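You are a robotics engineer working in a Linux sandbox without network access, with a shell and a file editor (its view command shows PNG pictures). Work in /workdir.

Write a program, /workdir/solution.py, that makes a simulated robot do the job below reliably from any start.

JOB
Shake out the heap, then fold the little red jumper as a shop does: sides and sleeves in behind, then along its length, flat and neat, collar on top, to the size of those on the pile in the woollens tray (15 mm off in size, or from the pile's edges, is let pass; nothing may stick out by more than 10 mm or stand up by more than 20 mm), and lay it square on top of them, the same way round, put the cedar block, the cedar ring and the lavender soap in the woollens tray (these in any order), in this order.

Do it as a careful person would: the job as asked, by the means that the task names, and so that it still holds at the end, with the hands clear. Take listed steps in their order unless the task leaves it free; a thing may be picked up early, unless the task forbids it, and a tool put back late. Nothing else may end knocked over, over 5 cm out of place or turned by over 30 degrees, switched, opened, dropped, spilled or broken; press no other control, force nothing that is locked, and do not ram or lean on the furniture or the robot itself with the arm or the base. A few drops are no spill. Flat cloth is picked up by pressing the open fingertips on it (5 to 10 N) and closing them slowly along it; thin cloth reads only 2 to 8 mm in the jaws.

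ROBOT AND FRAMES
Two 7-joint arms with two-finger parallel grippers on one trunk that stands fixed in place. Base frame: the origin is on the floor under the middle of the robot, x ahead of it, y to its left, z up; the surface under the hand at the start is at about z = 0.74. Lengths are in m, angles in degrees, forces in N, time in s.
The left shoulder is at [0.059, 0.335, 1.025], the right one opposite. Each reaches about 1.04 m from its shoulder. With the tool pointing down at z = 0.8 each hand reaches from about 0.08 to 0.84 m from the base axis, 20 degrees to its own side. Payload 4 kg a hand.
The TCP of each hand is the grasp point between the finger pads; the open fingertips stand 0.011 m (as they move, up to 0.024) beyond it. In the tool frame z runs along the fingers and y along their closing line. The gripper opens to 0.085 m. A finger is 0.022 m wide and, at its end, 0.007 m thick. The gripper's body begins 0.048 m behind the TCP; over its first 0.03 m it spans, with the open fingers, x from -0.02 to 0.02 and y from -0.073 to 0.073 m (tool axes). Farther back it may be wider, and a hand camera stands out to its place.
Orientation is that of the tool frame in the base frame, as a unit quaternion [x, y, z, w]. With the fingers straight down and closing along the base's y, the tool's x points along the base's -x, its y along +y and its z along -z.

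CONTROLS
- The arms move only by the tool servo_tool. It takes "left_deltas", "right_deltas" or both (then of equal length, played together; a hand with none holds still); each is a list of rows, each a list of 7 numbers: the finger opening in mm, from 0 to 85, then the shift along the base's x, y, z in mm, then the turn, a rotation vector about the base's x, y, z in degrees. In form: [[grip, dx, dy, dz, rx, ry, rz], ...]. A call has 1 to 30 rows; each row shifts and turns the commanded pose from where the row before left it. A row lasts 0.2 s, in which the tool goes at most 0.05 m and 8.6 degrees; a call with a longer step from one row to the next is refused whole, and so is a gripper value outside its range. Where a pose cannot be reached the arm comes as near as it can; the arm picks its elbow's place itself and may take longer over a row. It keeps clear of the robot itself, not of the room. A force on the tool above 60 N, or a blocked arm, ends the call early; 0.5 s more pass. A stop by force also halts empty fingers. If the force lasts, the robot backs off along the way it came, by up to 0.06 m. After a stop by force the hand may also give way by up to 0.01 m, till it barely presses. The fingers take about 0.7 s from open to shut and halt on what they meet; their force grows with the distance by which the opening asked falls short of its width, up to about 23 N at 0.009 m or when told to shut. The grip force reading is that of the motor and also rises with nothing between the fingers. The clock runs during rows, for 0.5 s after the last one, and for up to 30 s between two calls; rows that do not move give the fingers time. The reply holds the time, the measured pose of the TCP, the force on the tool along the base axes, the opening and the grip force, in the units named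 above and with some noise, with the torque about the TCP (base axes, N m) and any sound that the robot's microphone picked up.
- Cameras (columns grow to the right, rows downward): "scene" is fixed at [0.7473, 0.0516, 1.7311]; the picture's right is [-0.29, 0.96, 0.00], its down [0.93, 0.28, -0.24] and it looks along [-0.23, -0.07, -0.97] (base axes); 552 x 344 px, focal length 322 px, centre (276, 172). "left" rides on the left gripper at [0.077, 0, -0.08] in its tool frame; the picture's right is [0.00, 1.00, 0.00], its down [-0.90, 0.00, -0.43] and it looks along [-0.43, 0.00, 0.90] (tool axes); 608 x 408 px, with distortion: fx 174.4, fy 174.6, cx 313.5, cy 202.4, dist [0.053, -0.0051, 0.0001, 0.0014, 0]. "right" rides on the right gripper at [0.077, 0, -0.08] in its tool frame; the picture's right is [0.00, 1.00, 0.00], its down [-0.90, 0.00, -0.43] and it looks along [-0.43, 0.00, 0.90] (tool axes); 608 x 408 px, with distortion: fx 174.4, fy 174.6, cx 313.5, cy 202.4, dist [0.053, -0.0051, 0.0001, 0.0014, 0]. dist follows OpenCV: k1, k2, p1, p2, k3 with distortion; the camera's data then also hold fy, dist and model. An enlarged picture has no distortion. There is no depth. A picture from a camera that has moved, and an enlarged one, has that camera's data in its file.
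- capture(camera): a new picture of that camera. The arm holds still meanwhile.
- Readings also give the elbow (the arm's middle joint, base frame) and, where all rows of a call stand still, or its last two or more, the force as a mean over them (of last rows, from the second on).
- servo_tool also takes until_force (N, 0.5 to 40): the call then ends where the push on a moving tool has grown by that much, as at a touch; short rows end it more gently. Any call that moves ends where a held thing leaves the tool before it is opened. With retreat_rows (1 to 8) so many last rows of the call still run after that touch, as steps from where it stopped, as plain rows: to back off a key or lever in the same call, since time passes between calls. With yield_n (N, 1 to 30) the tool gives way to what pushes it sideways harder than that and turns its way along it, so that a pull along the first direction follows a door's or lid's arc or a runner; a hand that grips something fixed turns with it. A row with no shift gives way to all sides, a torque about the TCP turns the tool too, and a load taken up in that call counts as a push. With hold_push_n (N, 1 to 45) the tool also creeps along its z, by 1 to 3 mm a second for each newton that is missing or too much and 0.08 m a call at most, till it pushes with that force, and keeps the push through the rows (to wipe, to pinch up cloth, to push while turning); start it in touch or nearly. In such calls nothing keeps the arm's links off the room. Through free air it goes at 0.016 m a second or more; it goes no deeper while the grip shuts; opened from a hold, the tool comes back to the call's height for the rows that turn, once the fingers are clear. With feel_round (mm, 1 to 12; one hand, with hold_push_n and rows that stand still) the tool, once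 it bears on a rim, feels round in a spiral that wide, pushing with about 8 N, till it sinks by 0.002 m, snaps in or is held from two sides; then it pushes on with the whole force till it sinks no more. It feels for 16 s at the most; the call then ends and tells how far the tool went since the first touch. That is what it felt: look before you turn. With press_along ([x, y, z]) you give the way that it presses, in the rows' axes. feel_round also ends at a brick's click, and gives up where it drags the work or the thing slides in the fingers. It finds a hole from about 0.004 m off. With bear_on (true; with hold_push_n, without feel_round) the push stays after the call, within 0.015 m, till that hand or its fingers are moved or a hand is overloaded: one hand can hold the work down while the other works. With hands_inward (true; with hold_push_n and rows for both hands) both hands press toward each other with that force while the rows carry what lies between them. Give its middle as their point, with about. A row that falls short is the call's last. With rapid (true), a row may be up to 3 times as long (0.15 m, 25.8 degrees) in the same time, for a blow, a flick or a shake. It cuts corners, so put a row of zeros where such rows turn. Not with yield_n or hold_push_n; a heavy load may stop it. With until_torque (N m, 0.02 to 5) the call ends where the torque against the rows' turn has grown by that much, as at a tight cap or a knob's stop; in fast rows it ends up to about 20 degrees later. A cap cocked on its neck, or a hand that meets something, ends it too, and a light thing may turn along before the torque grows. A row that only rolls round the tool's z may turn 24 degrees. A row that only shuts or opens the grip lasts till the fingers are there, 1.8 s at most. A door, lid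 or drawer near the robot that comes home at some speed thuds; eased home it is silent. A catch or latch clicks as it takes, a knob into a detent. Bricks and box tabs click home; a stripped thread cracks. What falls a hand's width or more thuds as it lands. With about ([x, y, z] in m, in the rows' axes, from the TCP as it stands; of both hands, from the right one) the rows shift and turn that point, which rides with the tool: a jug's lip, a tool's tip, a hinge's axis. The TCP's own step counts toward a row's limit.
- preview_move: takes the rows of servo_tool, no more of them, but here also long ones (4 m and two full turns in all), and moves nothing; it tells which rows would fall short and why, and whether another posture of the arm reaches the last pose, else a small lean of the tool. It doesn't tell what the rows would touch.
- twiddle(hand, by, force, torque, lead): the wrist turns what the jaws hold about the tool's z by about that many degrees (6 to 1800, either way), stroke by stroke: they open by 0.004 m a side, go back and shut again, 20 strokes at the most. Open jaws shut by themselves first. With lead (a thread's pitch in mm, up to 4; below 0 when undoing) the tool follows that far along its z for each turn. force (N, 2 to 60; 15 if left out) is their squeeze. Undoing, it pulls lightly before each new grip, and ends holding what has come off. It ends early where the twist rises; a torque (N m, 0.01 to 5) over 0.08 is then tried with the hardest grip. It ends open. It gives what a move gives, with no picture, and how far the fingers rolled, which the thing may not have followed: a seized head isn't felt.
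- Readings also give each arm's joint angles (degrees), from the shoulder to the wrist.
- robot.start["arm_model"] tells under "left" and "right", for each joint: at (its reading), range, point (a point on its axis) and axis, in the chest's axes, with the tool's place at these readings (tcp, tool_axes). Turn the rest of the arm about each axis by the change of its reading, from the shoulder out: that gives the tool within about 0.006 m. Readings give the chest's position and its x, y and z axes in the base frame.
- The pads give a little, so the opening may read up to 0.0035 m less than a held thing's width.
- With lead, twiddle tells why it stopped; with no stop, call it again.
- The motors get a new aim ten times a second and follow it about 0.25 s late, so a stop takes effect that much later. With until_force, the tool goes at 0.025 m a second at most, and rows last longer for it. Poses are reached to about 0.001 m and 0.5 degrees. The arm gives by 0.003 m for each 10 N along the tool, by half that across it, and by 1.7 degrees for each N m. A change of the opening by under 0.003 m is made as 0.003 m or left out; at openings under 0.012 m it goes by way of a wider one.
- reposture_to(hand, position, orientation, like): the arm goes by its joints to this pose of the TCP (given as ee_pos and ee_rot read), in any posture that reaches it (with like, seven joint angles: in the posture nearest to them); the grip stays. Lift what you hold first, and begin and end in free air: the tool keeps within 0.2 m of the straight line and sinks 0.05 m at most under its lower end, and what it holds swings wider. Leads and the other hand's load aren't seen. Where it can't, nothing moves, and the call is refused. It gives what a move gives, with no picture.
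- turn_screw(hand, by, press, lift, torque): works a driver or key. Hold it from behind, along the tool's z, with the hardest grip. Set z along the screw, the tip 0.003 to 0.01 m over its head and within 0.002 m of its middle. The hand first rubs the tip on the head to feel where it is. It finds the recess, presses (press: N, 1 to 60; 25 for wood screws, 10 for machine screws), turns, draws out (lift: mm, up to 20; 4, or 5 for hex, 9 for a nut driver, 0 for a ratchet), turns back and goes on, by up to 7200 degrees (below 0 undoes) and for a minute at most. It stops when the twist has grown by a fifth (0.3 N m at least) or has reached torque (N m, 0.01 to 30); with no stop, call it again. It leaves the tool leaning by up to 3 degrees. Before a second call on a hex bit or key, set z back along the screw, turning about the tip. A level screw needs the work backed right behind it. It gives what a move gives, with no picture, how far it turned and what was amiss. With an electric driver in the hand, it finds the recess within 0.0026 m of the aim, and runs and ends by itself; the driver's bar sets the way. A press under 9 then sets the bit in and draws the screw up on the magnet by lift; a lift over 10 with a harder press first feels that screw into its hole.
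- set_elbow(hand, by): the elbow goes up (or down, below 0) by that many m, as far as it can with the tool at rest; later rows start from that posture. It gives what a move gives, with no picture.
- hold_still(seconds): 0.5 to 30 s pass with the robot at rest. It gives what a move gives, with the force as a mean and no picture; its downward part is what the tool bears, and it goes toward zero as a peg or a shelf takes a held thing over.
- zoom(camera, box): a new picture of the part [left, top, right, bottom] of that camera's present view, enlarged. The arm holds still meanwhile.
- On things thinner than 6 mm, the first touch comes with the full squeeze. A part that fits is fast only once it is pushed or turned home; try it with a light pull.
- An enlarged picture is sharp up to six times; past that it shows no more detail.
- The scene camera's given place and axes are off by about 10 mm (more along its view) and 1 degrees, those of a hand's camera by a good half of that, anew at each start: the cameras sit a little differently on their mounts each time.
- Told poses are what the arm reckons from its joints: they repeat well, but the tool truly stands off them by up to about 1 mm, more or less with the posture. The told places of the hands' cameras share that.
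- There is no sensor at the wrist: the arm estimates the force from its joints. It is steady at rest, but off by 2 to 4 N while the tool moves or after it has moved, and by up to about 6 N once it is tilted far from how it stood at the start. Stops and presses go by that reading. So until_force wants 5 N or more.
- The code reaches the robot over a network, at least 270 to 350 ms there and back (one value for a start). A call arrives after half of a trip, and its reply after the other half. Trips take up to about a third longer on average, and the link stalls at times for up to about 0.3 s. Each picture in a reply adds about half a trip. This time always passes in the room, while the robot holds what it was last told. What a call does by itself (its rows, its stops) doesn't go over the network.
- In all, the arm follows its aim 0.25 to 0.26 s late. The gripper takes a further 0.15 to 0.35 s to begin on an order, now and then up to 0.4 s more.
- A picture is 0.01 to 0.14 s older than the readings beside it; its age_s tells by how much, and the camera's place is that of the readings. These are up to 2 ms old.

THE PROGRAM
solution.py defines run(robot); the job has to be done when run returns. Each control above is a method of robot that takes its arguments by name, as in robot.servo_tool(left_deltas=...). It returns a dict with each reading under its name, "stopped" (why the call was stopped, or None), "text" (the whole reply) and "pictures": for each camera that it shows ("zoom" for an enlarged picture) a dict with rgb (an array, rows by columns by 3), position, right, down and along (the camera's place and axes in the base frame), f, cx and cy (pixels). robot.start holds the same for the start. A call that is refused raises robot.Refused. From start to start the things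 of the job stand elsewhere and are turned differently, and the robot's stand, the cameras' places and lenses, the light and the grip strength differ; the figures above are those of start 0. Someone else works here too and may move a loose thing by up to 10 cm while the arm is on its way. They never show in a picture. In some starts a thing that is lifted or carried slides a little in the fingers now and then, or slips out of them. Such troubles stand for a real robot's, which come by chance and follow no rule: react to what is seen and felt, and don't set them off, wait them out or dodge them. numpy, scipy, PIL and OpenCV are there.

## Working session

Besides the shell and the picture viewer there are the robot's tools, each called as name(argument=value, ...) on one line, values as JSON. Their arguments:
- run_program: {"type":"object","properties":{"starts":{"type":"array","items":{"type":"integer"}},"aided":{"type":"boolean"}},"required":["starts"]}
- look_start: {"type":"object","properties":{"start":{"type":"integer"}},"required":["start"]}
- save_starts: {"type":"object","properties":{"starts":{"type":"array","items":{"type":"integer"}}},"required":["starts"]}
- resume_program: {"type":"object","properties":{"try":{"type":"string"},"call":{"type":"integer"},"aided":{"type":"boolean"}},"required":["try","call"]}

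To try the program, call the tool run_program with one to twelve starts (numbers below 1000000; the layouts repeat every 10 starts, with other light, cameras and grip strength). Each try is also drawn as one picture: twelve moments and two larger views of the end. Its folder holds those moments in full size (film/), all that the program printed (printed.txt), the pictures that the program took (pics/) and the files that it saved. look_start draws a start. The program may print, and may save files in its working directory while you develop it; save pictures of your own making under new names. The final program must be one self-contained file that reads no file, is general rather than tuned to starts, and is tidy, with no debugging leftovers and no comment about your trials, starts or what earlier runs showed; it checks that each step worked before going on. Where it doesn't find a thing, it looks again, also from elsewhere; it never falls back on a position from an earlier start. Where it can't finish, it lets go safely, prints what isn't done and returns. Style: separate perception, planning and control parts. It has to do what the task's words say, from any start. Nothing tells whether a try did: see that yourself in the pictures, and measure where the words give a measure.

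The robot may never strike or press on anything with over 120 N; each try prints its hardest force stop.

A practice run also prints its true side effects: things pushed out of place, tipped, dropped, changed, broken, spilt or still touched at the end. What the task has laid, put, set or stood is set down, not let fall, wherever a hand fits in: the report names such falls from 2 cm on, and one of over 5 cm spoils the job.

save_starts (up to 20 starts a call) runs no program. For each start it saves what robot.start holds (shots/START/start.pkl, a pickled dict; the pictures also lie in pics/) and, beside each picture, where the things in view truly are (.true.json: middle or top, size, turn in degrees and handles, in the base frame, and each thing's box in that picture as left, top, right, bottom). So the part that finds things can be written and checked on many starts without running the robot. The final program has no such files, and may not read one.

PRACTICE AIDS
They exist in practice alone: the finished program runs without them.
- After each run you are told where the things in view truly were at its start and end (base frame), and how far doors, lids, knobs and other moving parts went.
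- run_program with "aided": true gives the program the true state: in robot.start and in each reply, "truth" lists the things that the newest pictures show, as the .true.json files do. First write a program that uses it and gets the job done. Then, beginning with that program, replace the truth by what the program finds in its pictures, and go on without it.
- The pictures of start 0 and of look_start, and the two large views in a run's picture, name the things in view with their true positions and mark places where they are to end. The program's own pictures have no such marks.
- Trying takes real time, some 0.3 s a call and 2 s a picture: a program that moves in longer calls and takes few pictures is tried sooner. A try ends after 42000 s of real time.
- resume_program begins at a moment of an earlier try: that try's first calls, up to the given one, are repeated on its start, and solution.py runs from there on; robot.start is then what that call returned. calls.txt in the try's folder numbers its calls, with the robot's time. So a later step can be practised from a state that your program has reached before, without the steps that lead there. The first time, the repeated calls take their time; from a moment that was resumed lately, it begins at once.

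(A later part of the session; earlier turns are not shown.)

```bash
cd /workdir/dev; cat src/20_cloth.py src/30_tool.py
```

```text
# The jumper lying flat, in a frame at the middle of its hem with v toward the collar.
HEM_WIDTH = 0.257
HALF_BODY = np.array([[0.1285, 0], [0.131, 0.035], [0.149, 0.12], [0.152, 0.206], [0.128, 0.316],
                      [0.061, 0.352], [0.047, 0.369], [0, 0.356]])
NECK_BASE, COLLAR_TIP, COLLAR_TOP = HALF_BODY[5:]
BELOW_ARMS, WHOLE_LENGTH = np.linspace(0.02, 0.13, 12), np.linspace(0.03, 0.31, 29)


class Cloth:
    """The jumper's outline as seen from above."""

    def __init__(self, view, height, step=0.0015):
        self.view = view
        self.plan = Plan(view, BASE, (-1.15, 0.3), (0.15, 0.95), height, step)
        red, _ = tints(self.plan)
        self.mask = largest(opened(closed(self.plan.seen & (red > 0.42) & (self.plan.rgb[..., 0] > 16), 2), 1))
        self.points = self.plan.points(self.mask)
        self.area = len(self.points) * step ** 2

    def covers(self, xy):
        return self.plan.sample(self.mask, xy) > 0.5

    def outline(self):
        lines = cv2.findContours(self.mask.astype(np.uint8), cv2.RETR_EXTERNAL, cv2.CHAIN_APPROX_NONE)[0]
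        return self.plan.world(max(lines, key=len)[:, 0])

    def edge(self, start, direction, reach):
        """How far from `start` the cloth ends toward an azimuth (`reach` if it doesn't)."""
        steps = np.arange(0, reach, 0.001)
        bare = ~self.covers(start + steps[:, None] * heading(direction))
        return steps[np.argmax(bare)] if bare.any() else reach

    def side(self, frame, side, places):
        """How far from the frame's v axis the cloth ends on one side, at each of these places along it."""
        return np.array([self.edge(frame.world([0, v]), frame.angle + 90 * side, 0.3) for v in places])

    def ends(self, frame, start, places):
        """Where along v the cloth ends behind and ahead of `start`, at each of these places across."""
        return np.array([[start + way * self.edge(frame.world([u, start]), frame.angle + 90 - 90 * way, 0.35)
                          for u in places] for way in (-1, 1)])

    def thickest(self):
        depth = cv2.distanceTransform(self.mask.astype(np.uint8), cv2.DIST_L2, 3)
        return self.plan.points(depth > 0.8 * depth.max()).mean(0)

    def corners(self, leg=0.022):
        """The outline's outward corners, each with the direction in which it points."""
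        line = self.outline()
        count = int(leg / self.plan.step)
        a, b = np.roll(line, count, 0) - line, np.roll(line, -count, 0) - line
        a, b = (side / (np.linalg.norm(side, axis=1, keepdims=True) + 1e-9) for side in (a, b))
        sharpness = np.sum(a * b, axis=1)
        peaks = (sharpness > -0.62) & (sharpness == ndimage.maximum_filter1d(sharpness, count, mode="wrap"))
        found = [(line[i], -unit(a[i] + b[i])) for i in np.flatnonzero(peaks)]
        return [(xy, out) for xy, out in found if not self.covers((xy + 0.008 * out)[None])[0]]


@dataclass
class End:
    """The end of a strand of cloth: where to pinch it, the azimuth it points to and its width there."""
    xy: np.ndarray
    angle: float
    width: float


def strand_end(points, direction):
    """The end that lies farthest in a direction."""
    tip = points[np.argmax(points @ direction)]
    points = points[np.linalg.norm(points - tip, axis=1) < 0.11]
    close = np.linalg.norm(points - tip, axis=1) < 0.065
    for _ in range(3):
        behind = (points[close] @ direction).max() - points @ direction
        end, stem = points[close & (behind < 0.035)], points[(behind > 0.04) & (behind < 0.075)]
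        if len(stem):
            direction = unit(direction + unit(end.mean(0) - stem.mean(0)))
    frame = Frame(end.mean(0), azimuth(direction))
    uv = frame.local(end)
    return End(frame.world([0, np.percentile(uv[:, 1], 95) - 0.018]), frame.angle, np.ptp(uv[:, 0]))


def find_hem(cloth, collarward):
    """The frame of the jumper by its hem, and the hem's width; None if no hem shows."""
    best, corners = None, cloth.corners()
    for a, a_out in corners:
        for b, b_out in corners:
            width, frame = norm(a - b), Frame((a + b) / 2, azimuth(a - b) - 90)
            if not 0.2 < width < 0.285 or abs(wrap(frame.angle - collarward)) > 45:
                continue
            across = np.linspace(-0.42, 0.42, 25) * width
            inside = np.mean([cloth.covers(frame.world(np.c_[across, 0 * across + v])) for v in (0.02, 0.04, 0.08)])
            outside = np.mean(cloth.covers(frame.world(np.c_[across, 0 * across - 0.015])))
            square = (a_out @ heading(frame.angle + 135) + b_out @ heading(frame.angle - 135)) / 2
            score = inside - outside + square - 8 * abs(width - HEM_WIDTH)
            if score > (best[0] if best else 1.25):
                best = score, frame, width
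    return best and best[1:]


def centred(cloth, frame, places):
    """The frame set true by the cloth's two sides at these places along it, and moved to its hem."""
    for _ in range(2):
        left, right = (cloth.side(frame, side, places) for side in (1, -1))
        shift, slope = least_squares(lambda x: x[0] + x[1] * places - (left - right) / 2, [0, 0],
                                     loss="soft_l1", f_scale=0.002).x
        frame = Frame(frame.world([shift, 0]), frame.angle + np.degrees(np.arctan(slope)))
    return Frame(frame.world([0, np.median(cloth.ends(frame, 0.1, np.linspace(-0.05, 0.05, 7))[0])]), frame.angle)


def fit_collar(cloth, frame):
    """The jumper's frame as its collar and shoulders give it, and how badly their outline fits."""
    mask = cloth.mask.astype(np.uint8)
    depth = cv2.distanceTransform(mask, cv2.DIST_L2, 3) - cv2.distanceTransform(1 - mask, cv2.DIST_L2, 3)
    depth = cv2.GaussianBlur(depth, (0, 0), 1) * cloth.plan.step
    half = HALF_BODY[4:] - COLLAR_TOP
    along = np.r_[0, np.cumsum(np.linalg.norm(np.diff(half, axis=0), axis=1))]
    half = np.transpose([np.interp(np.linspace(0.05, along[-1], 16), along, column) for column in half.T])
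    outline = np.vstack([half, half * [-1, 1]])
    top = np.median(cloth.ends(frame, 0.2, [-0.02, 0, 0.02])[1])

    def placed(x):
        return Frame(frame.world([0.01 * x[0], top + 0.01 * x[1]]), frame.angle + 5 * x[2])

    best = min((least_squares(lambda x: cloth.plan.sample(depth, placed(x).world(outline)) / 0.002, [u, 0, 0],
                              loss="soft_l1", bounds=(-7, 7)) for u in np.linspace(-5, 5, 5)), key=lambda fit: fit.cost)
    collar = placed(best.x)
    return Frame(collar.world(-COLLAR_TOP), collar.angle), best.cost / len(outline)


def front_seam(view, frame, height):
    """How clearly the deep curve shows that the collar's seam has on the front alone."""
    plan = Plan(view, frame, (-0.09, 0.09), (0.24, 0.39), height)
    light = np.log(plan.rgb[..., 0] + 4)
    lines = np.clip(cv2.GaussianBlur(light, (0, 0), 4) - cv2.GaussianBlur(light, (0, 0), 1.3), -0.1, 0.1)
    turns = np.radians(np.linspace(-42, 42, 31))
    shift, dip, radius = (values.reshape(-1, 1) for values in np.meshgrid(
        np.arange(-0.016, 0.017, 0.002), np.arange(0.028, 0.066, 0.001), [0.04, 0.05, 0.06, 0.07]))
    seams = np.stack([shift + 0.058 * np.sin(turns), NECK_BASE[1] - dip + radius * (1 - np.cos(turns))], -1)
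    return float(np.percentile(plan.sample(lines, frame.world(seams)), 25, axis=1).max())


@dataclass
class Body:
    """The jumper lying at full length: its frame by the hem and by the collar, and how well it lies."""
    cloth: Cloth
    hem: Frame
    collar: Frame
    collar_misfit: float
    seam: float

    @classmethod
    def measure(cls, cloth, frame, places):
        hem = centred(cloth, frame, places)
        collar, misfit = fit_collar(cloth, hem)
        return cls(cloth, hem, collar, misfit, front_seam(cloth.view, collar, cloth.plan.height))

    @property
    def neck(self):
        """The top of the collar, in the hem's frame."""
        return self.hem.local(self.collar.world(COLLAR_TOP))

    @property
    def shows_collar(self):
        return self.collar_misfit < 1.7

    @property
    def front_up(self):
        return self.seam > 0.012

    def widths(self, places):
        return sum(self.cloth.side(self.hem, side, places) for side in (1, -1))

    def lies_flat(self):
        places = np.linspace(0.03, 0.13, 6)
        narrow = (2 * np.interp(places, *HALF_BODY[:4, ::-1].T) - self.widths(places)).max()
        return (self.shows_collar and narrow < 0.04 and abs(self.neck[0]) < 0.025 and self.neck[1] > 0.30
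                and abs(self.collar.angle - self.hem.angle) < 12)

    @property
    def left(self):
        """Which side of the jumper, +1 or -1, is the one on the robot's left."""
        return 1 if abs(wrap(self.hem.angle)) < 90 else -1

    def shoulder_bare(self):
        """Whether no sleeve lies on or under the left shoulder."""
        us = np.linspace(0.075, 0.118, 12)
        beyond = np.c_[self.left * us, np.interp(us, *HALF_BODY[5:3:-1].T) + 0.016]
        return not self.cloth.covers(self.collar.world(beyond)).any()

    def trailing_sleeve(self):
        """A place on the left sleeve where it trails past the shoulder, or None."""
        us = np.arange(0.055, 0.3, 0.001)
        for v in (0.395, 0.38, 0.365, 0.35):
            places = self.collar.world(np.c_[self.left * us, 0 * us + v])
            run = largest(self.cloth.covers(places)[None])[0]
            if run.sum() > 20:
                return places[run].mean(0)
        return None


def extent(cloth, frame):
    """The least and the greatest u and v that the cloth takes up in a frame."""
    return np.percentile(frame.local(cloth.outline()), [0.5, 99.5], axis=0)


# ---------------------------------------------------------------- planning

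UPPER_ARM, FOREARM = 0.421, 0.314
WRIST = 0.3095               # from the wrist's centre to the TCP
ARM_SPAN = (0.295, 0.705)    # the wrist stays between these distances from its shoulder
WRIST_BEND = 94              # and is bent no more than this
FAST, BRISK, EASY, SLOW = 0.12, 0.075, 0.045, 0.02   # metres a row


@dataclass
class Aim:
    """Where a hand is to be; what is None stays as it is."""
    pos: np.ndarray = None
    rot: Rotation = None
    grip: float = None


@dataclass
class Step:
    """A straight stretch of the path of one hand or both."""
    aims: dict
    speed: float = EASY
    rows: int = 1


def leant(rot, lean, toward):
    """The orientation with its fingers swung toward an azimuth."""
    x, y = heading(toward)
    return Rotation.from_rotvec(np.radians(lean) * np.array([y, -x, 0])) * rot


def tool(camera, lean=0.0, toward=None):
    """Fingers down with the camera on the side of an azimuth, then leant toward that or another azimuth."""
    upright = Rotation.from_euler("z", camera, degrees=True) * Rotation.from_euler("x", 180, degrees=True)
    return leant(upright, lean, camera if toward is None else toward)


def camera_side(rot):
    return azimuth(rot.apply([0, 1, 0])) + 90


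def outward(hand, xy):
    return azimuth(xy[:2] - SHOULDER[hand][:2])


def yaw(hand, aim):
    """The camera's azimuth, counted so that the last joint doesn't pass half a turn."""
    out = outward(hand, aim.pos)
    return out + wrap(camera_side(aim.rot) - out)


def reaches(hand, xy, rot):
    return ARM_SPAN[0] < norm(tips_at(xy, 0.03, rot) - WRIST * rot.apply(UP) - SHOULDER[hand]) < ARM_SPAN[1]


def within_reach(hand, pos, rot):
    """The orientation, leant from or toward the shoulder just as far as the arm's span and its wrist need."""
    out, fingers = pos - SHOULDER[hand], rot.apply(UP)
    leans = np.radians(np.arange(-100, 30, 0.25))
    angles = np.maximum(np.arccos(np.clip(fingers @ unit(out), -1, 1)) + leans, 0)
    ahead = norm(out) * np.cos(angles) - WRIST
    span = np.hypot(ahead, norm(out) * np.sin(angles))
    slant = np.arccos(np.clip((FOREARM ** 2 + span ** 2 - UPPER_ARM ** 2) / (2 * FOREARM * span), -1, 1))
    easy = (ARM_SPAN[0] < span) & (span < ARM_SPAN[1]) & (np.arccos(ahead / span) - slant < np.radians(WRIST_BEND))
    lean = min(leans[easy], key=abs, default=leans[np.argmin(span)])
    return Rotation.from_rotvec(unit(np.cross(out, fingers)) * lean) * rot


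def tip_reach(opening):
    """How far the fingertips stand beyond the TCP."""
    return float(np.interp(opening, [0, 20, 40, 60, 85], [0.0237, 0.0237, 0.0221, 0.0186, 0.0105]))


def tips_at(xy, height, rot, opening=0):
    """The TCP's place that brings the fingertips over xy with their lowest corner at that height."""
    corner = np.abs(rot.as_matrix()[2, :2]) @ [0.011, 0.007 + opening / 2000]
    return above(xy, height + corner) - tip_reach(opening) * rot.apply(UP)


def single(hand, xy, height, rot, grip=None):
    """One hand with its fingertips at a place."""
    for _ in range(4):
        rot = within_reach(hand, tips_at(xy, height, rot), rot)
    return {hand: Aim(tips_at(xy, height, rot), rot, grip)}


@dataclass
class Hold:
    """Cloth between both hands: how far apart they are, and the side of each one's camera,
    counted from their line, which runs from the right hand to the left one."""
    span: float
    cameras: dict

    def between(self, points, lean=12.0, pitch=0.0):
        """The fingertips at points (x, y, height); they lean together and, by `pitch`, to the line's right."""
        line, aims = azimuth(points["left"] - points["right"]), {}
        for hand, point in points.items():
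            rot = leant(tool(line + self.cameras[hand], lean, line + 90 + 90 * SIDE[hand]), pitch, line - 90)
            aims.update(single(hand, point[:2], point[2], rot))
        return aims

    def at(self, middle, height, line=90.0, **leans):
        half = self.span / 2 * heading(line)
        return self.between({hand: np.r_[middle + SIDE[hand] * half, height] for hand in HANDS}, **leans)


def pause(hands, rows, grip=None):
    return Step({hand: Aim(grip=grip) for hand in hands}, rows=rows)


def raised(aims, by, grip=None):
    return {hand: Aim(aim.pos + by * UP, aim.rot, grip) for hand, aim in aims.items()}


def let_go(aims, opening=28):
    """Opens the hands where they stand and lifts them off."""
    return [pause(aims, 1, opening), pause(aims, 3), Step(raised(aims, 0.045), 0.025), Step(raised(aims, 0.13, 85), EASY)]


REST = Aim(np.array([0.40, 0.30, 1.05]), tool(-30, 10))


def lookout(xy):
    """A hand's pose for a picture of the table round a point."""
    return Aim(np.array([max(xy[0] - 0.05, 0.42), xy[1], 1.12]), tool(0, 7))


@dataclass
class Pinch:
    """A pinch of cloth: its middle on the table, the tool's orientation and the opening it starts from."""
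    xy: np.ndarray
    rot: Rotation
    opening: float
    inward: float             # the azimuth in which a second try moves
    floor: float = -0.003     # the height that the fingertips are sent to


def pinch_tool(hand, xy, camera, lean=0.0):
    """Jaws level and the camera toward an azimuth, swung and leant from there as little as the reach needs."""
    off = wrap(outward(hand, xy) - camera, 180)
    choices = [(np.clip(off, -swing, swing), tilt) for swing in range(0, 61, 5) for tilt in range(-22, 44, 2)]
    for swing, tilt in sorted(choices, key=lambda choice: 2 * abs(choice[0]) + abs(choice[1] - lean)):
        if reaches(hand, xy, tool(camera + swing, tilt)):
            return tool(camera + swing, tilt)
    raise Setback(f"the {hand} hand can't reach the cloth")


def pinch_steps(pinches):
    """Down onto the cloth with open fingers, then slowly shut, the fingertips keeping their height."""
    def stage(part, lift=0.0, lagging=0.0):
        creep = 0.0016 * (part == 0)     # a row that only shuts would wait for the fingers
        return {hand: Aim(tips_at(p.xy + creep * heading(camera_side(p.rot)), p.floor + lift, p.rot,
                                  min(part + lagging, 1) * p.opening), p.rot, part * p.opening)
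                for hand, p in pinches.items()}

    count = 4 if max(p.opening for p in pinches.values()) > 50 else 3
    closing = [Step(stage(1 - row / count, lagging=1 / count)) for row in range(1, count + 1)]
    return [Step(stage(1, 0.04), EASY), Step(stage(1), SLOW), Step(stage(1)), *closing, Step(stage(0), rows=2)]
```

```bash
cd /workdir/dev; cat src/35_paths.py src/40_grasp.py src/50_control.py
```

```text
# --- shaking out and laying flat

LANE = 0.46          # the jumper is drawn out along this line across the table
FACING = {"left": 180, "right": 0}
HEM_NEAR, HEM_FAR = Frame(np.array([0.305, -0.325]), -8), Frame(np.array([0.68, -0.39]), 180)


def end_pinch(hand, end, camera, lean=0.0):
    """A pinch across the end of a strand of cloth, the camera as near an azimuth as that allows."""
    out = outward(hand, end.xy)
    camera = out + np.clip(wrap(camera - out) + np.clip(wrap(end.angle - camera, 180), -40, 40), -155, 155)
    return Pinch(end.xy, pinch_tool(hand, end.xy, camera, lean), 70, end.angle + 180)


def shake(at, height, times):
    """Up and down; `at` gives the hands' aims for a height."""
    top = at(height)
    return [Step(top, 0.1), *[pause(top, 1), Step(at(height - 0.1), FAST), pause(top, 1), Step(top, FAST)] * times]


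def draw_path(start, height, shakes):
    """The right hand lets the jumper hang, shakes it and lays it down along the lane."""
    def hanging(h):
        return single("right", [LANE, -0.19 - height], h, tool(-90, 45))

    laid = single("right", [LANE, -0.2], 0.025, tool(-70, 15))
    return [Step(raised({"right": start}, 0.1), 0.06), *shake(hanging, height, shakes), pause(laid, 2),
            Step(laid, BRISK), *let_go(laid, 70)]


def cuff_path(hold, start, way=((0.29, 0.41), (0.29, 0.36), (0.49, 0.22), (0.655, 0.03))):
    """Both hands spread the sleeves, shake the body down and lay it with the hem trailing toward the robot."""
    def spread(x, height):
        return hold.at([x, -0.16 - hold.span / 2], height, lean=12 - 25 * height, pitch=20)

    laid = spread(*way[-1])
    return [Step(raised(start, 0.08), 0.06), *shake(lambda h: spread(0.40, h), 0.41, 2),
            Step(spread(*way[0]), 0.05), pause(HANDS, 2), *[Step(spread(*place), 0.05) for place in way[1:]],
            *let_go(laid, 50)]


def hem_pinches(frame, width, depth=0.003, opening=32):
    """Both hands across the hem, near its corners; a shallow pinch leaves the hem flat when it is let go."""
    line, pinches = 90 + wrap(frame.angle, 180), {}
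    for hand in HANDS:
        xy = frame.world([0, depth]) + SIDE[hand] * (width / 2 - 0.014) * heading(line)
        pinches[hand] = Pinch(xy, pinch_tool(hand, xy, line + FACING[hand], 10), opening, frame.angle)
    return pinches


def hem_path(hold, frame, goal):
    """Both hands lift the hem, shake the body and draw it out flat in the frame `goal`."""
    first, line = (90 + wrap(f.angle, 180) for f in (frame, goal))
    high, start = np.array([0.45, -0.39]), goal.world([0, 0.455])
    laid = hold.at(goal.world([0, 0.013]), 0.012, line)
    return [Step(hold.at(frame.world([0, 0.07]), 0.13, first), 0.06),
            *shake(lambda h: hold.at(high, h, line, pitch=15), 0.53, 1),
            Step(hold.at(start, 0.47, line), 0.05), pause(HANDS, 1), Step(hold.at(start, 0.40, line), 0.04),
            Step(laid, 0.055), *let_go(laid)]


def sleeve_plan(body, xy):
    """The hand, the pinch and the path that slide the left sleeve out from the shoulder."""
    hand = "right" if body.left > 0 else "left"
    pinch = Pinch(xy, pinch_tool(hand, xy, wrap(body.collar.angle, 180)), 70, body.collar.angle + 180)
    slide = [Step(single(hand, body.collar.world([body.left * u, v]), height, pinch.rot), 0.035)
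             for u, v, height in ((0.2, 0.385, 0.02), (0.26, 0.345, 0.03))]
    return hand, pinch, slide + let_go(slide[-1].aims, 50)


# --- folding the sides in

@dataclass
class SideFold:
    """Both sides and sleeves go in behind in one move: the jumper, front up, is pinched at shoulder and hem
    on the one fold line and lifted, so that this side falls behind it. It is then lowered to and fro:
    the other sleeve is laid first, the other side over that, and the chest on top."""
    shoulder: tuple = (0.085, 0.322)    # where the hands pinch, (u, v)
    hem: tuple = (0.058, 0.020)
    opening: float = 44
    pull: float = 0.007                 # how far each hand draws the fold line taut
    sleeve_turn: float = 0.358          # the hands' heights as the sleeve's fold and the other side's fold touch down
    side_turn: tuple = (0.183, 0.118)
    sleeve_shift: float = 0.03          # how far toward the hem the sleeve is laid
    speed: float = 0.04

    def pinches(self, body):
        side = body.left
        places = sorted([body.collar.world(np.multiply(self.shoulder, [side, 1])),
                         body.hem.world(np.multiply(self.hem, [side, 1]))], key=lambda xy: xy[0])
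        camera, middle = azimuth(places[1] - places[0]), np.mean(places, axis=0)
        return {hand: Pinch(xy, pinch_tool(hand, xy, camera), self.opening, azimuth(middle - xy))
                for hand, xy in zip(HANDS, places)}

    def path(self, hold, body):
        """The steps from the pinch on, and the frame in which they lay the strip."""
        frame, side = body.hem, body.left
        hands = ("right", "left") if side > 0 else ("left", "right")
        angle, middle = (-22, [0.47, -0.33]) if side > 0 else (60, [0.46, -0.38])
        goal = Frame(middle - 0.18 * heading(angle), angle)
        half, hem_half = self.shoulder[0], self.hem[0]
        first = self.hem[1] - self.pull

        def at(frame, us, heights, shift=0.0):
            length = np.sqrt((hold.span + 2 * self.pull) ** 2 - np.ptp(us) ** 2 - np.ptp(heights) ** 2)
            return hold.between({hand: np.r_[frame.world([side * u, v - shift]), height] for hand, u, v, height
                                 in zip(hands, us, (first + length, first), heights)}, lean=0)

        def between(part):
            turned = frame.angle + part * wrap(goal.angle - frame.angle)
            centre = frame.world([0, 0.17]) + part * (goal.world([0, 0.17]) - frame.world([0, 0.17]))
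            return Frame(centre - 0.17 * heading(turned), turned)

        drop = self.side_turn[0] - self.side_turn[1]
        out = self.sleeve_turn - self.side_turn[0] - half
        start = out - (0.49 - self.sleeve_turn)
        count = 1 + int(abs(wrap(goal.angle - frame.angle)) / 15)
        lift = [Step(at(frame, (0.07, 0.05), (0.12, 0.12)), 0.06), Step(at(frame, (0, 0), (0.32, 0.32)), BRISK),
                *[Step(at(between(part), (start, start), [0.53] * 2, part * self.sleeve_shift), 0.07)
                  for part in np.arange(count + 1) / count],
                pause(HANDS, 3)]
        laid = at(goal, (half, hem_half), (0.02, 0.02))
        lay = [at(goal, (start, start), (0.49, 0.49 - drop / 2), self.sleeve_shift),
               at(goal, (out, out), (self.sleeve_turn, self.sleeve_turn - drop / 2), self.sleeve_shift),
               at(goal, (-half, -hem_half), self.side_turn), laid]
        return [*lift, *[Step(aims, self.speed) for aims in lay], *let_go(laid)], goal


# --- folding along the length, onto the pile

@dataclass
class LengthFold:
    """The strip is pinched at both edges half way along and lifted, so that its halves hang back to back.
    They are drawn onto the pile from its far side, the collar's half on top."""
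    top: float = 0.158                  # from the pinches to the top of the collar
    inset: float = 0.02
    opening: float = 70
    lean: float = 22
    squeeze: float = 0.0
    landing: tuple = ((0.24, 0.19), (0.15, 0.14), (0.06, 0.07), (0.0, 0.025))    # (way still to go, height)
    ridge: float = -0.05                # where the hands end, from the pile's middle
    speed: float = 0.04

    def pinches(self, strip):
        frame, v = strip.hem, strip.neck[1] - self.top
        pinches = {}
        for hand, side in SIDE.items():
            edge = np.median(strip.cloth.side(frame, side, v + np.linspace(-0.02, 0.02, 5)))
            xy = frame.world([side * (edge - self.inset), v])
            pinches[hand] = Pinch(xy, pinch_tool(hand, xy, frame.angle - 90, 14 * side), self.opening,
                                  frame.angle - 90 * side)
        return pinches

    def path(self, hold, middle, line, shift, pile):
        """The steps from the pinch on; `shift` is how far the hands' middle lies left of the strip's."""
        def over_pile(way, height):
            held = replace(hold, span=hold.span - self.squeeze * (way > 0))
            return held.at(pile.world([shift, self.ridge + way]), PILE_TOP + height, pile.angle + 90, lean=self.lean)

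        laid = over_pile(*self.landing[-1])
        return [Step(hold.at(middle, 0.23, line, lean=self.lean), 0.04), Step(over_pile(self.landing[0][0], 0.23), EASY),
                pause(HANDS, 3), *[Step(over_pile(*place), self.speed) for place in self.landing], *let_go(laid)]


GRASP_LEAN = 30
CARRY_HEIGHT = 0.04


@dataclass
class Grasp:
    """A grasp of a small thing: the camera's side, which the fingers lean to, and the width between them."""
    hand: str
    xy: np.ndarray
    camera: float
    width: float

    def at(self, height, grip=None):
        """The hand with the thing's foot at that height."""
        rot = tool(self.camera, GRASP_LEAN)
        tips = self.xy + 0.004 * heading(self.camera)
        return {self.hand: Aim(tips_at(tips, height + 0.0025, rot, self.width), rot, grip)}

    def possible(self):
        return reaches(self.hand, self.xy, tool(self.camera, GRASP_LEAN))


def plan_grasp(hand, thing, others):
    """The grasp with most room for the fingers, by the thing's ends if it can; None if it is out of reach."""
    length, width, _ = 1000 * np.array(THING_SIZE[thing.name])
    out = outward(hand, thing.xy)
    sides = [(thing.angle + 90, length), (thing.angle, width)] if length > width else \
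        [(out + turn, width) for turn in (0, 30, -30, 60, -60)]
    grasps = [Grasp(hand, thing.xy, out + wrap(camera - out, 180), across) for camera, across in sides]

    def room(grasp):
        fingers = Frame(grasp.xy, grasp.camera).world(np.outer([1, -1], [grasp.width / 2000 + 0.012, 0]))
        return min([0.045] + [norm(finger - other.xy) for finger in fingers for other in others])

    return max(filter(Grasp.possible, grasps), key=room, default=None)


def plan_parking(grasp, thing, others, tray):
    """A free place beyond the tray for a thing in the right hand, turned so that the left one can take it."""
    camera = -25 if grasp.width > 33 or thing.name == "cedar ring" else 65
    spots = [np.array([tray.corners()[:, 0].max() + ahead, y]) for ahead in (0.06, 0.09, 0.12)
             for y in np.arange(-0.06, 0.17, 0.02)]
    places = [replace(grasp, xy=xy, camera=camera) for xy in spots]
    return max(filter(Grasp.possible, places), key=lambda p: min([0.09] + [norm(p.xy - o.xy) for o in others]))


def plan_berth(grasp, tray, pile, index):
    """A place for a thing in the left hand in the tray's free strip left of the pile, and the way in."""
    beside = tray.frame.local(pile.corners())[:, 0].max() + 0.006
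    middle = (beside + tray.size[0] / 2 - TRAY_WALL) / 2
    berth, entry = tray.frame.world([[middle, 0.072 * index - 0.06], [middle + 0.015, tray.size[1] / 2 + 0.05]])
    return replace(grasp, xy=berth, camera=tray.frame.angle - 90), entry


# ----------------------------------------------------------------- control

class Arms:
    """Plays steps as servo rows, keeps the commanded poses and takes pictures."""

    POSTURE = {"left": [-5, 35, -50, 88, 15, 65, 10], "right": [-95, 25, -115, 100, 28, 72, -20]}

    def __init__(self, robot):
        self.robot = robot
        self.reply = robot.start
        self.settled = set()
        self.mount = {hand: np.zeros(6) for hand in HANDS}
        self.aim = {hand: Aim(*self.measured(hand), min(85.0, round(self.width(hand)))) for hand in HANDS}

    def measured(self, hand):
        return np.array(self.reply[hand + "_ee_pos"]), Rotation.from_quat(self.reply[hand + "_ee_rot"])

    def width(self, hand):
        return 1000 * self.reply[hand + "_width"]

    def holds(self, hand):
        return self.aim[hand].grip == 0 and self.width(hand) > 0.7

    def tips(self, hand):
        aim = self.aim[hand]
        return aim.pos + tip_reach(aim.grip) * aim.rot.apply(UP)

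    def look(self, camera):
        return View(self.robot.capture(camera=camera)["pictures"][camera], self.mount[camera])

    def look_closer(self, camera, view, points):
        """An enlarged picture of the points; `view` is that camera's present view."""
        reply = self.robot.zoom(camera=camera, box=view.box(points))
        return View(reply["pictures"]["zoom"], self.mount[camera])

    def reposture(self, hand, aim):
        """Takes a free hand to a pose in its working posture, from which servo moves let it drift."""
        pos, rot = self.measured(hand)
        if hand in self.settled and norm(pos - aim.pos) < 0.005 and (rot * aim.rot.inv()).magnitude() < 0.02:
            return
        try:
            self.reply = self.robot.reposture_to(hand=hand, position=aim.pos.tolist(),
                                                 orientation=aim.rot.as_quat().tolist(), like=self.POSTURE[hand])
            self.aim[hand] = Aim(*self.measured(hand), self.aim[hand].grip)
        except self.robot.Refused:
            self.go(Step({hand: aim}, BRISK))
        self.settled.add(hand)

    def move(self, *steps, touching=False, longest=13, **options):
        """Plays the steps in calls of `longest` rows at most. Returns None if all went through, else why they ended."""
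        hands = [hand for hand in HANDS if any(hand in step.aims for step in steps)]
        track = [{hand: self.aim[hand] for hand in hands}]
        for step in steps:
            track += self._divide(track[-1], step)
        calls = np.array_split(np.arange(1, len(track)), -(-(len(track) - 1) // longest))
        for rows in calls:
            ended = self._play([track[row] for row in rows], touching or rows is not calls[-1], options)
            if ended:
                return ended
        return None

    def go(self, *steps, **options):
        """Plays steps that have to go through."""
        ended = self.move(*steps, **options)
        if ended:
            raise Setback(f"a move ended early: {ended}")

    def pinch(self, pinches, *before):
        """Pinches cloth with one hand or both; returns the hands that came up empty."""
        steps = pinch_steps(pinches)
        self.go(*before, Step(raised(steps[0].aims, 0.05, max(p.opening for p in pinches.values())), 0.1), steps[0])
        if self.move(*steps[1:], touching=True):
            self.move(pause(pinches, 1, 0), pause(pinches, 1), touching=True)
        return [hand for hand in pinches if not self.holds(hand)]

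    @staticmethod
    def _stride(a, b):
        return b.pos - a.pos, (b.rot * a.rot.inv()).as_rotvec(degrees=True)

    def _divide(self, start, step):
        """The poses of a step, row by row."""
        turn_limit = 8.4 if step.speed <= EASY else 22.0
        count = step.rows
        while True:
            poses = [{} for _ in range(count)]
            worst = 0.0
            for hand, first in start.items():
                given = {k: v for k, v in vars(step.aims.get(hand, Aim())).items() if v is not None}
                goal = replace(first, **given)
                goal.rot = within_reach(hand, goal.pos, goal.rot)
                shift, turn = self._stride(first, goal)
                if abs(yaw(hand, goal) - yaw(hand, first)) > 180 and norm(turn) > 90:
                    turn *= 1 - 360 / norm(turn)
                last = first
                for row, pose in enumerate(poses, 1):
                    part = row / count
                    pos = first.pos + part * shift
                    rot = within_reach(hand, pos, Rotation.from_rotvec(part * turn, degrees=True) * first.rot)
                    pose[hand] = Aim(pos, rot, first.grip + part * (goal.grip - first.grip))
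                    moved, turned = self._stride(last, pose[hand])
                    worst = max(worst, norm(moved) / step.speed, norm(turned) / turn_limit)
                    last = pose[hand]
            if worst <= 1 or count >= 120:
                return poses
            count = min(120, max(count + 1, int(np.ceil(count * worst))))

    def _play(self, poses, touching, options):
        rows = {}
        for hand in poses[0]:
            aims = [self.aim[hand]] + [pose[hand] for pose in poses]
            strides = [self._stride(a, b) for a, b in zip(aims, aims[1:])]
            rows[hand + "_deltas"] = [[float(np.clip(aim.grip, 0, 85)), *(1000 * shift).tolist(), *turn.tolist()]
                                      for aim, (shift, turn) in zip(aims[1:], strides)]
            if any(norm(shift) > 0.0499 or norm(turn) > 8.55 for shift, turn in strides):
                options = dict(options, rapid=True)
        try:
            self.reply = self.robot.servo_tool(**rows, **options)
            ended = self.reply["stopped"]
        except self.robot.Refused as refusal:
            self.reply, ended = self.robot.hold_still(seconds=0.5), str(refusal)
        self.settled -= set(poses[0])
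        for hand, aim in poses[-1].items():
            miss, twist = map(norm, self._stride(aim, Aim(*self.measured(hand))))
            if miss > 0.014 or twist > 5:
                ended = ended or "fell short"
        for hand, aim in poses[-1].items():
            pos, rot = self.measured(hand)
            if ended:
                self.aim[hand] = Aim(pos, rot, aim.grip)
            else:
                self.aim[hand] = aim if touching or norm(aim.pos - pos) < 0.0025 else replace(aim, pos=pos)
        return ended
```

```bash
cd /workdir/dev; cat src/60_job.py; cat e7.py; cat build.sh; cat devwrap.py; cat var.py
```

```text
# --------------------------------------------------------------------- job

class Job:
    """The steps of the job, each checked by a look or by the fingers."""

    WORK = np.array([0.48, -0.40])

    def __init__(self, robot):
        self.arms = Arms(robot)
        self.tray = self.pile = None

    # --- getting ready

    def get_ready(self):
        """Brings the arms into their working posture and finds how their cameras sit."""
        arms = self.arms
        views = [(hand, View(arms.reply["pictures"][hand])) for hand in HANDS]
        for hand in ("right", "left"):
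            arms.reposture(hand, Aim(np.array([0.44, 0.33 * SIDE[hand], 1.08]), tool(0)))
        for hand in HANDS:
            side = SIDE[hand]
            for pos, rot in (([0.58, 0.08 * side, 1.12], tool(0, 10)), ([0.62, 0.10 * side, 1.0], tool(-90 * side, 15)),
                             ([0.62, 0.05 * side, 0.93], tool(0, 15)), ([0.60, 0.0, 0.98], tool(90 * side, 15, 0))):
                arms.go(Step({hand: Aim(np.array(pos), rot)}, BRISK))
                views.append((hand, arms.look(hand)))
            arms.go(Step({hand: Aim(np.array([0.42, 0.38 * side, 1.1]), tool(0))}, BRISK))
        arms.mount.update(calibrate([(hand, thing) for hand, view in views for thing in find_things(view)]))

    def measure_pile(self):
        arms = self.arms
        for x, y in ((0.37, 0.02), (0.37, -0.03), (0.40, 0.07), (0.33, 0.0)):
            arms.go(Step({"left": Aim(np.array([x, y, 1.12]), tool(0), 85)}, BRISK))
            view = arms.look("left")
            self.tray = find_tray(view)
            self.pile = self.tray and find_pile(view, self.tray)
            if self.pile:
                return
        raise Setback("the pile in the tray wasn't found")

    # --- looking and holding

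    def clear(self, hand):
        """Takes a hand out of the other one's way."""
        self.arms.reposture(hand, REST if hand == "left" else lookout(self.WORK))

    def see_cloth(self, around=WORK, height=0.004, closer=True):
        """The jumper from above."""
        arms = self.arms
        if norm(arms.aim["left"].pos - REST.pos) > 0.01:
            arms.go(Step({"left": REST}, FAST))
        self.clear("left")
        for xy in (around, self.WORK - [0, 0.3]):
            arms.reposture("right", lookout(xy))
            cloth = Cloth(arms.look("right"), height)
            if cloth.area > 0.008:
                margin = [above(xy + shift, 0) for xy in cloth.outline()[::5] for shift in (-0.025, 0.025)]
                return Cloth(arms.look_closer("right", cloth.view, margin), height) if closer else cloth
        raise Setback("the jumper isn't in view")

    def take(self, pinches):
        """Pinches till every hand holds cloth, each time wider, deeper and farther in."""
        before = []
        for _ in range(3):
            empty = self.arms.pinch(pinches, *before)
            if not empty:
                return
            before = let_go({hand: self.arms.aim[hand] for hand in empty}, 40)
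            pinches = {hand: replace(p, xy=p.xy + 0.007 * heading(p.inward), floor=p.floor - 0.001,
                                     opening=min(80, p.opening + 14)) for hand, p in pinches.items() if hand in empty}
        raise Setback("the fingers don't get hold of the cloth")

    def take_both(self, pinches):
        """Pinches with both hands; returns how they hold the cloth, their middle and the azimuth of their line."""
        self.take(pinches)
        left, right = (self.arms.tips(hand)[:2] for hand in HANDS)
        line = azimuth(left - right) % 360
        cameras = {hand: camera_side(self.arms.aim[hand].rot) - line for hand in HANDS}
        return Hold(norm(left - right), cameras), (left + right) / 2, line

    # --- shaking out

    def grab_heap(self):
        arms = self.arms
        for height in (0.022, 0.008, -0.002):
            xy = self.see_cloth(closer=False).thickest()
            rot = pinch_tool("right", xy, -60)
            arms.go(Step(single("right", xy, 0.16, rot, 85), FAST), Step(single("right", xy, 0.085, rot), EASY))
            arms.move(Step(single("right", xy, height, rot), 0.03))
            arms.move(pause(["right"], 1, 0))
            if arms.holds("right"):
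                return
            arms.go(*let_go({"right": arms.aim["right"]}, 85))
        raise Setback("the fingers don't get hold of the heap")

    def draw_out(self, height, shakes):
        """Hangs the jumper from where it is held, and then from its far end, till it lies from cuff to cuff."""
        arms = self.arms
        for _ in range(5):
            arms.move(*draw_path(arms.aim["right"], height, shakes), longest=9)
            cloth = self.see_cloth([LANE, -0.5])
            near, far = (strand_end(cloth.points, heading(90 * side)) for side in (1, -1))
            print('strand', near, far, norm(near.xy - far.xy))
            if norm(near.xy - far.xy) > 0.61:
                return near, far
            self.take({"right": end_pinch("right", far, -90)})
            height, shakes = 0.76, 1
        raise Setback("the cuffs weren't found")

    def find_the_hem(self):
        """Spreads the jumper by its cuffs till its hem shows; returns the hem's frame and width."""
        arms = self.arms
        self.grab_heap()
        height, shakes = 0.55, 2
        for _ in range(3):
            near, far = self.draw_out(height, shakes)
            hold = self.take_both({"left": end_pinch("left", near, -90, 15), "right": end_pinch("right", far, 90)})[0]
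            arms.go(*cuff_path(Hold(np.clip(hold.span + 0.02, 0.64, 0.73), FACING), dict(arms.aim)), longest=11)
            cloth = self.see_cloth([LANE, -0.5])
            hem = find_hem(cloth, 0)
            print('hem', hem)
            if hem:
                return hem
            self.take({"right": end_pinch("right", strand_end(cloth.points, heading(-90)), -90)})
            height, shakes = 0.76, 2
        raise Setback("the hem doesn't show")

    def lay_by_hem(self, hem, goal):
        """Takes the hem by its corners and lays the jumper anew; returns how it lies and its hem."""
        frame, width = hem
        hold = self.take_both(hem_pinches(frame, width))[0]
        self.arms.go(*hem_path(replace(hold, span=HEM_WIDTH - 0.024), frame, goal))
        cloth = self.see_cloth(goal.world([0, 0.2]))
        hem = find_hem(cloth, goal.angle)
        print('hem', hem)
        if not hem:
            raise Setback("the hem doesn't show")
        return Body.measure(cloth, hem[0], BELOW_ARMS), hem

    def lay_face_up(self, hem, tries=4):
        """Lays the jumper flat on its back. Drawing it out the other way turns it over."""
        goal, other = HEM_NEAR, HEM_FAR
        for _ in range(tries):
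            body, hem = self.lay_by_hem(hem, goal)
            print('body', body.hem, body.neck, body.collar.angle, body.collar_misfit, body.seam, body.lies_flat())
            if body.front_up and body.lies_flat():
                return body
            if not body.front_up:
                goal, other = other, goal
        raise Setback("the jumper doesn't come to lie flat")

    def bare_shoulder(self, body):
        """Slides the left sleeve away from where the shoulder is to be pinched."""
        for _ in range(3):
            if body.shoulder_bare():
                return body
            xy = body.trailing_sleeve()
            if xy is None:
                break
            hand, pinch, path = sleeve_plan(body, xy)
            self.take({hand: pinch})
            self.arms.go(*path)
            body = Body.measure(self.see_cloth(body.hem.world([0, 0.2])), body.hem, BELOW_ARMS)
            print('sleeve', body.hem, body.neck, body.collar.angle, body.collar_misfit, body.seam, body.lies_flat())
        raise Setback("a sleeve stays on the shoulder")

    # --- folding

    def fold_sides(self, body, fold):
        hold = self.take_both(fold.pinches(body))[0]
        steps, goal = fold.path(hold, body)
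        self.arms.go(*steps)
        return Body.measure(self.see_cloth(goal.world([0, 0.18]), 0.01), goal, WHOLE_LENGTH)

    def fold_onto_pile(self, strip, fold):
        hold, middle, line = self.take_both(fold.pinches(strip))
        shift = strip.hem.local(middle)[0] - extent(strip.cloth, strip.hem)[:, 0].mean()
        self.arms.go(*fold.path(hold, middle, line, shift, self.pile.frame))

    # --- the small things

    def see_things(self, hand, around, height=1.08):
        arms = self.arms
        self.clear(OTHER[hand])
        rot = tool(outward(hand, around), 15)
        arms.go(Step(single(hand, around - 0.04 * heading(outward(hand, around)), height - TABLE, rot, 85), BRISK))
        return find_things(arms.look(hand))

    def pick(self, hand, thing):
        """Picks a small thing up; returns the grasp and the others in view, or None if that didn't work."""
        arms = self.arms
        for _ in range(3):
            things = self.see_things(hand, thing.xy, 0.93)
            found = [t for t in things if t.name == thing.name]
            if not found:
                return None
            if norm(found[0].xy - thing.xy) < 0.04:
                break
            thing = found[0]
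        grasp = plan_grasp(hand, found[0], [t for t in things if t.name != thing.name])
        if not grasp:
            return None
        arms.go(Step(grasp.at(0.08, grasp.width + 20), BRISK), Step(grasp.at(0.03)))
        if not arms.move(Step(grasp.at(0), 0.01), until_force=9):
            arms.move(pause([hand], 1, grasp.width - 12))
            if self.grips(grasp) and not arms.move(Step(grasp.at(CARRY_HEIGHT), 0.015)) and self.grips(grasp):
                return grasp
        arms.go(pause([hand], 1, grasp.width + 20), Step(grasp.at(0.11)))
        return None

    def grips(self, grasp):
        return abs(self.arms.width(grasp.hand) - grasp.width) < 6

    def set_down(self, place, floor, *by_way_of):
        """Carries the held thing low to its place and sets it down; tells whether it stayed in the hand."""
        arms = self.arms
        back = replace(place, xy=place.xy - 0.015 * heading(place.camera))
        way = [replace(place, xy=xy) for xy in by_way_of] + [back]
        held = not arms.move(*[Step(p.at(CARRY_HEIGHT), 0.04) for p in way], Step(place.at(0.028), SLOW))
        if held and self.grips(place):
            arms.move(Step(place.at(floor - 0.001), 0.006), until_force=6)
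            held = self.grips(place)
            arms.go(pause([place.hand], 1, place.width + 14), Step(place.at(0.03), SLOW), Step(back.at(0.06), 0.03))
        arms.go(Step(raised({place.hand: arms.aim[place.hand]}, 0.1)))
        return held

    def park(self, thing, things):
        """The right hand moves a thing to where it is out of the way and the left one can reach it."""
        grasp = self.pick("right", thing)
        if grasp:
            self.set_down(plan_parking(grasp, thing, [t for t in things if t is not thing], self.tray), 0.0)

    def make_room(self):
        for _ in range(4):
            things = self.see_things("right", np.array([0.66, -0.08]))
            in_the_way = [thing for thing in things if thing.xy[1] < -0.11]
            if not in_the_way:
                return
            self.park(in_the_way[0], things)

    def put_things(self):
        """Puts the small things in the tray; returns the names of those that it couldn't."""
        names = list(THING_SIZE)
        left = list(names)
        for attempt in range(12):
            things = self.see_things("left", np.array([[0.66, 0.0], [0.6, -0.15], [0.68, 0.15]][attempt % 3]))
            things = [t for t in things if np.abs(self.tray.frame.local(t.xy) / self.tray.size).max() > 0.5]
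            print('things', [(t.name, t.xy, t.angle) for t in things])
            for thing in things[attempt % max(len(things), 1):][:1]:
                if not plan_grasp("left", thing, []):
                    self.park(thing, things)
                    continue
                grasp = self.pick("left", thing)
                if not grasp:
                    continue
                berth, entry = plan_berth(grasp, self.tray, self.pile, names.index(thing.name))
                if self.set_down(berth, TRAY_FLOOR, entry):
                    left = [name for name in left if name != thing.name]
            if not left:
                break
        return left
def variant(robot):
    return VAR.get(round(robot.start['pictures']['scene']['f'],1),0)%12
def strip_info(b): return np.round(1000*b.widths([.02,.06,.12,.18,.24,.3])).astype(int).tolist(),b.neck,round(b.collar_misfit,2),extent(b.cloth,b.hem).T.ravel()
_p0=Arms._play
def _pf(s,poses,touching,options):
    e=_p0(s,poses,touching,options)
    if getattr(s,'film',None) and any(s.aim[h].grip==0 for h in HANDS):
        t=[s.tips(h) for h in HANDS]; m=np.mean(t,0)[:2]
        s.robot.zoom(camera='scene',box=s.film.box([above(m+d,z) for d in((.22,.22),(-.22,-.22),(.22,-.22),(-.22,.22)) for z in (0,max(p[2] for p in t)-TABLE)]))
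    return e
Arms._play=_pf
class Exp(Job):
    def inspect(s,side=True):
        a=s.arms; G=s.pile.frame; s.clear('right')
        a.go(Step({'left':Aim(np.r_[G.world([0.0,-0.07]),1.1],tool(G.angle),85)},BRISK))
        v=a.look('left'); v=a.look_closer('left',v,[above(p,0.04) for p in s.tray.corners(0.02)])
        print('final',s.robot.truth.get('little red jumper'),s.robot.truth.get('folded jumper'))
        if side:
            a.go(Step({'left':Aim(np.r_[G.world([0.15,0.0]),0.90],tool(-90,55),85)},BRISK)); w=a.look('left'); a.look_closer('left',w,[above(p,z) for p in s.pile.corners(0.015) for z in (0.02,0.12)])
            a.go(Step({'left':Aim(np.r_[G.world([0.15,0.0]),1.0],tool(-90,20),85)},BRISK))
        return Cloth(v,PILE_TOP+0.008)
    def square(s,cloth):
        a=s.arms; G=s.pile.frame; e=extent(cloth,G); print('extent',e.T.ravel())
        for v in (0.05,):
            def at(us,h): return {hand:single(hand,G.world([u,v]),PILE_TOP+h,tool(G.angle,16,G.angle-90*SIDE[hand]),20)[hand] for hand,u in zip(HANDS,us)}
            out=(max(e[1,0],.09)+.035,min(e[0,0],-.09)-.035)
            a.go(Step(at(out,0.1),BRISK),Step(at(out,0.002),0.035))
            a.move(Step(at((.10,-.10),0.002),0.012),Step(at((.12,-.12),0.004),SLOW),Step(at((.125,-.125),0.1),EASY))
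    def pat(s):
        a=s.arms; G=s.pile.frame; s.clear('right')
        for uv in ((0.045,-0.05),(-0.045,-0.05),(0,0.05)):
            xy=G.world(uv); r=tool(G.angle)
            a.go(Step(single('left',xy,0.125,r,60),BRISK)); a.move(Step(single('left',xy,0.066,r),0.025),touching=True); a.go(Step(single('left',xy,0.13,r),EASY))
    def trial(s,k,hem):
        a=s.arms
        J=[dict(),dict(shoulder=(.089,.32),hem=(.064,.02),side_turn=(.192,.13),sleeve_turn=.37),dict(shoulder=(.082,.322),hem=(.07,.02),side_turn=(.176,.14),sleeve_turn=.35)][k%3]
        K=[dict(),dict(opening=58),dict(inset=.028),dict(opening=80,lean=16)][k%4]
        hem_pinches.__defaults__=((0.003,32),(0.009,42))[(k//2)%2]
        print('J',J,'K',K,hem_pinches.__defaults__)
        goal, other = HEM_NEAR, HEM_FAR
        for n in range(3):
            body, hem = s.lay_by_hem(hem, goal)
            print('body', body.hem, body.neck, body.collar.angle, body.collar_misfit, body.seam, body.lies_flat())
            if body.front_up and body.lies_flat(): break
            if not body.front_up: goal, other = other, goal
        try: body=s.bare_shoulder(body)
        except Setback as e: print('SETBACK',e); body=Body.measure(s.see_cloth(body.hem.world([0, 0.2])), body.hem, BELOW_ARMS)
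        a.film=s.scene
        st=s.fold_sides(body,SideFold(**J)); print('strip',st.hem,strip_info(st))
        s.before_pile()
        s.fold_onto_pile(st,LengthFold(**K)); a.film=None
        cloth=s.inspect()
        if k%2: s.square(cloth)
        else: s.pat()
        s.inspect()
    def before_pile(s): pass
def run(robot):
    job=Exp(robot); job.robot=robot; a=job.arms; k=variant(robot); print('variant',k)
    job.scene=View(robot.start['pictures']['scene'])
    job.get_ready(); job.measure_pile(); print(job.pile,job.tray,a.mount)
    job.make_room()
    try: job.trial(k,job.find_the_hem())
    except Setback as e:
        print('SETBACK',_tb.format_exc()); a.film=None; a.move(*let_go(dict(a.aim),60))
    print('left over',job.put_things())
#!/bin/bash
# usage: build.sh [experiment.py]   (with the development wrapper);  build.sh final
cd /workdir/dev
if [ "$1" = final ]; then cat src/*.py > ../solution.py; else cat src/*.py var.py $1 devwrap.py > ../solution.py; fi

# ---- development wrapper
import time as _time, builtins as _b, traceback as _tb
_LOG=open('log.txt','w')
np.set_printoptions(precision=3, suppress=True, linewidth=200)
def print(*a,**k): _b.print(*a,file=_LOG,flush=True)
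class _Proxy:
    def __init__(s,r): s._r=r; s.start=r.start; s.Refused=r.Refused; s.n=0; s.truth={}; s._t(r.start); s.t0=_time.time()
    def _t(s,o):
        T=o.get('truth')
        if T:
            for t in (T['things'] if isinstance(T,dict) else T):
                if t['name'] not in s.truth or 'folded' not in t['name'] or t['centre'][2]>0.77: s.truth[t['name']]=t
    def __getattr__(s,name):
        def f(**kw):
            t=_time.time(); o=getattr(s._r,name)(**kw); s.n+=1; s._t(o)
            if name in('capture','zoom'):
                j=s.truth.get('little red jumper') if o.get('truth') else None
                print(f"[{s.n}] {name} {kw['camera']}", *( ['T',str(j['own_corners']).replace(' ',''),j['neck'],j['lies_open'],j['top_z']] if j and name=='capture' else []))
            elif name=='preview_move': print(f"[{s.n}] preview",o['text'])
            else:
                n=len(kw.get('left_deltas') or kw.get('right_deltas') or [])
                hs=[h for h in HANDS if h+'_deltas' in kw or kw.get('hand')==h] or HANDS
                print(f"[{s.n}] {name[:5]} n{n}{'r' if kw.get('rapid') else ''} {_time.time()-t:.0f}s t={o['time_s']}",*[f"{h[0].upper()}{np.round(o[h+'_ee_pos'],3).tolist()} w{1000*o[h+'_width']:.1f} F{o[h+'_wrist_force']} q{np.round(o[h+'_joint angles']).astype(int).tolist()}".replace(', ',',') for h in hs])
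                extra=[l for l in o['text'].split('\n') if l and not l.startswith(('time_s','left_','right_','chest','right joints allow','left joints allow','truth'))]
                if extra: print('     text:',' | '.join(extra)[:300])
            return o
        return f
_run=run
_play0=Arms._play
def _play1(s,poses,touching,options):
    e=_play0(s,poses,touching,options)
    if e=='fell short': print('     SHORT',{h:(a.pos,round(norm(s._stride(a,Aim(*s.measured(h)))[1]),1)) for h,a in poses[-1].items()})
    return e
Arms._play=_play1
def run(robot):
    p=_Proxy(robot)
    try: _run(p)
    except Exception: print(_tb.format_exc()); _b.print('EXC',_tb.format_exc().strip().split('\n')[-1])
    print('real',round(_time.time()-p.t0))

VAR={322.0: 0, 391.9: 1, 301.6: 2, 297.3: 3, 387.3: 4, 308.5: 5, 295.2: 6, 401.3: 7, 342.0: 8, 303.6: 9, 415.2: 10, 457.0: 11, 384.5: 12, 288.3: 13, 472.6: 18, 327.2: 15, 398.6: 16, 269.2: 17, 441.4: 19}
```

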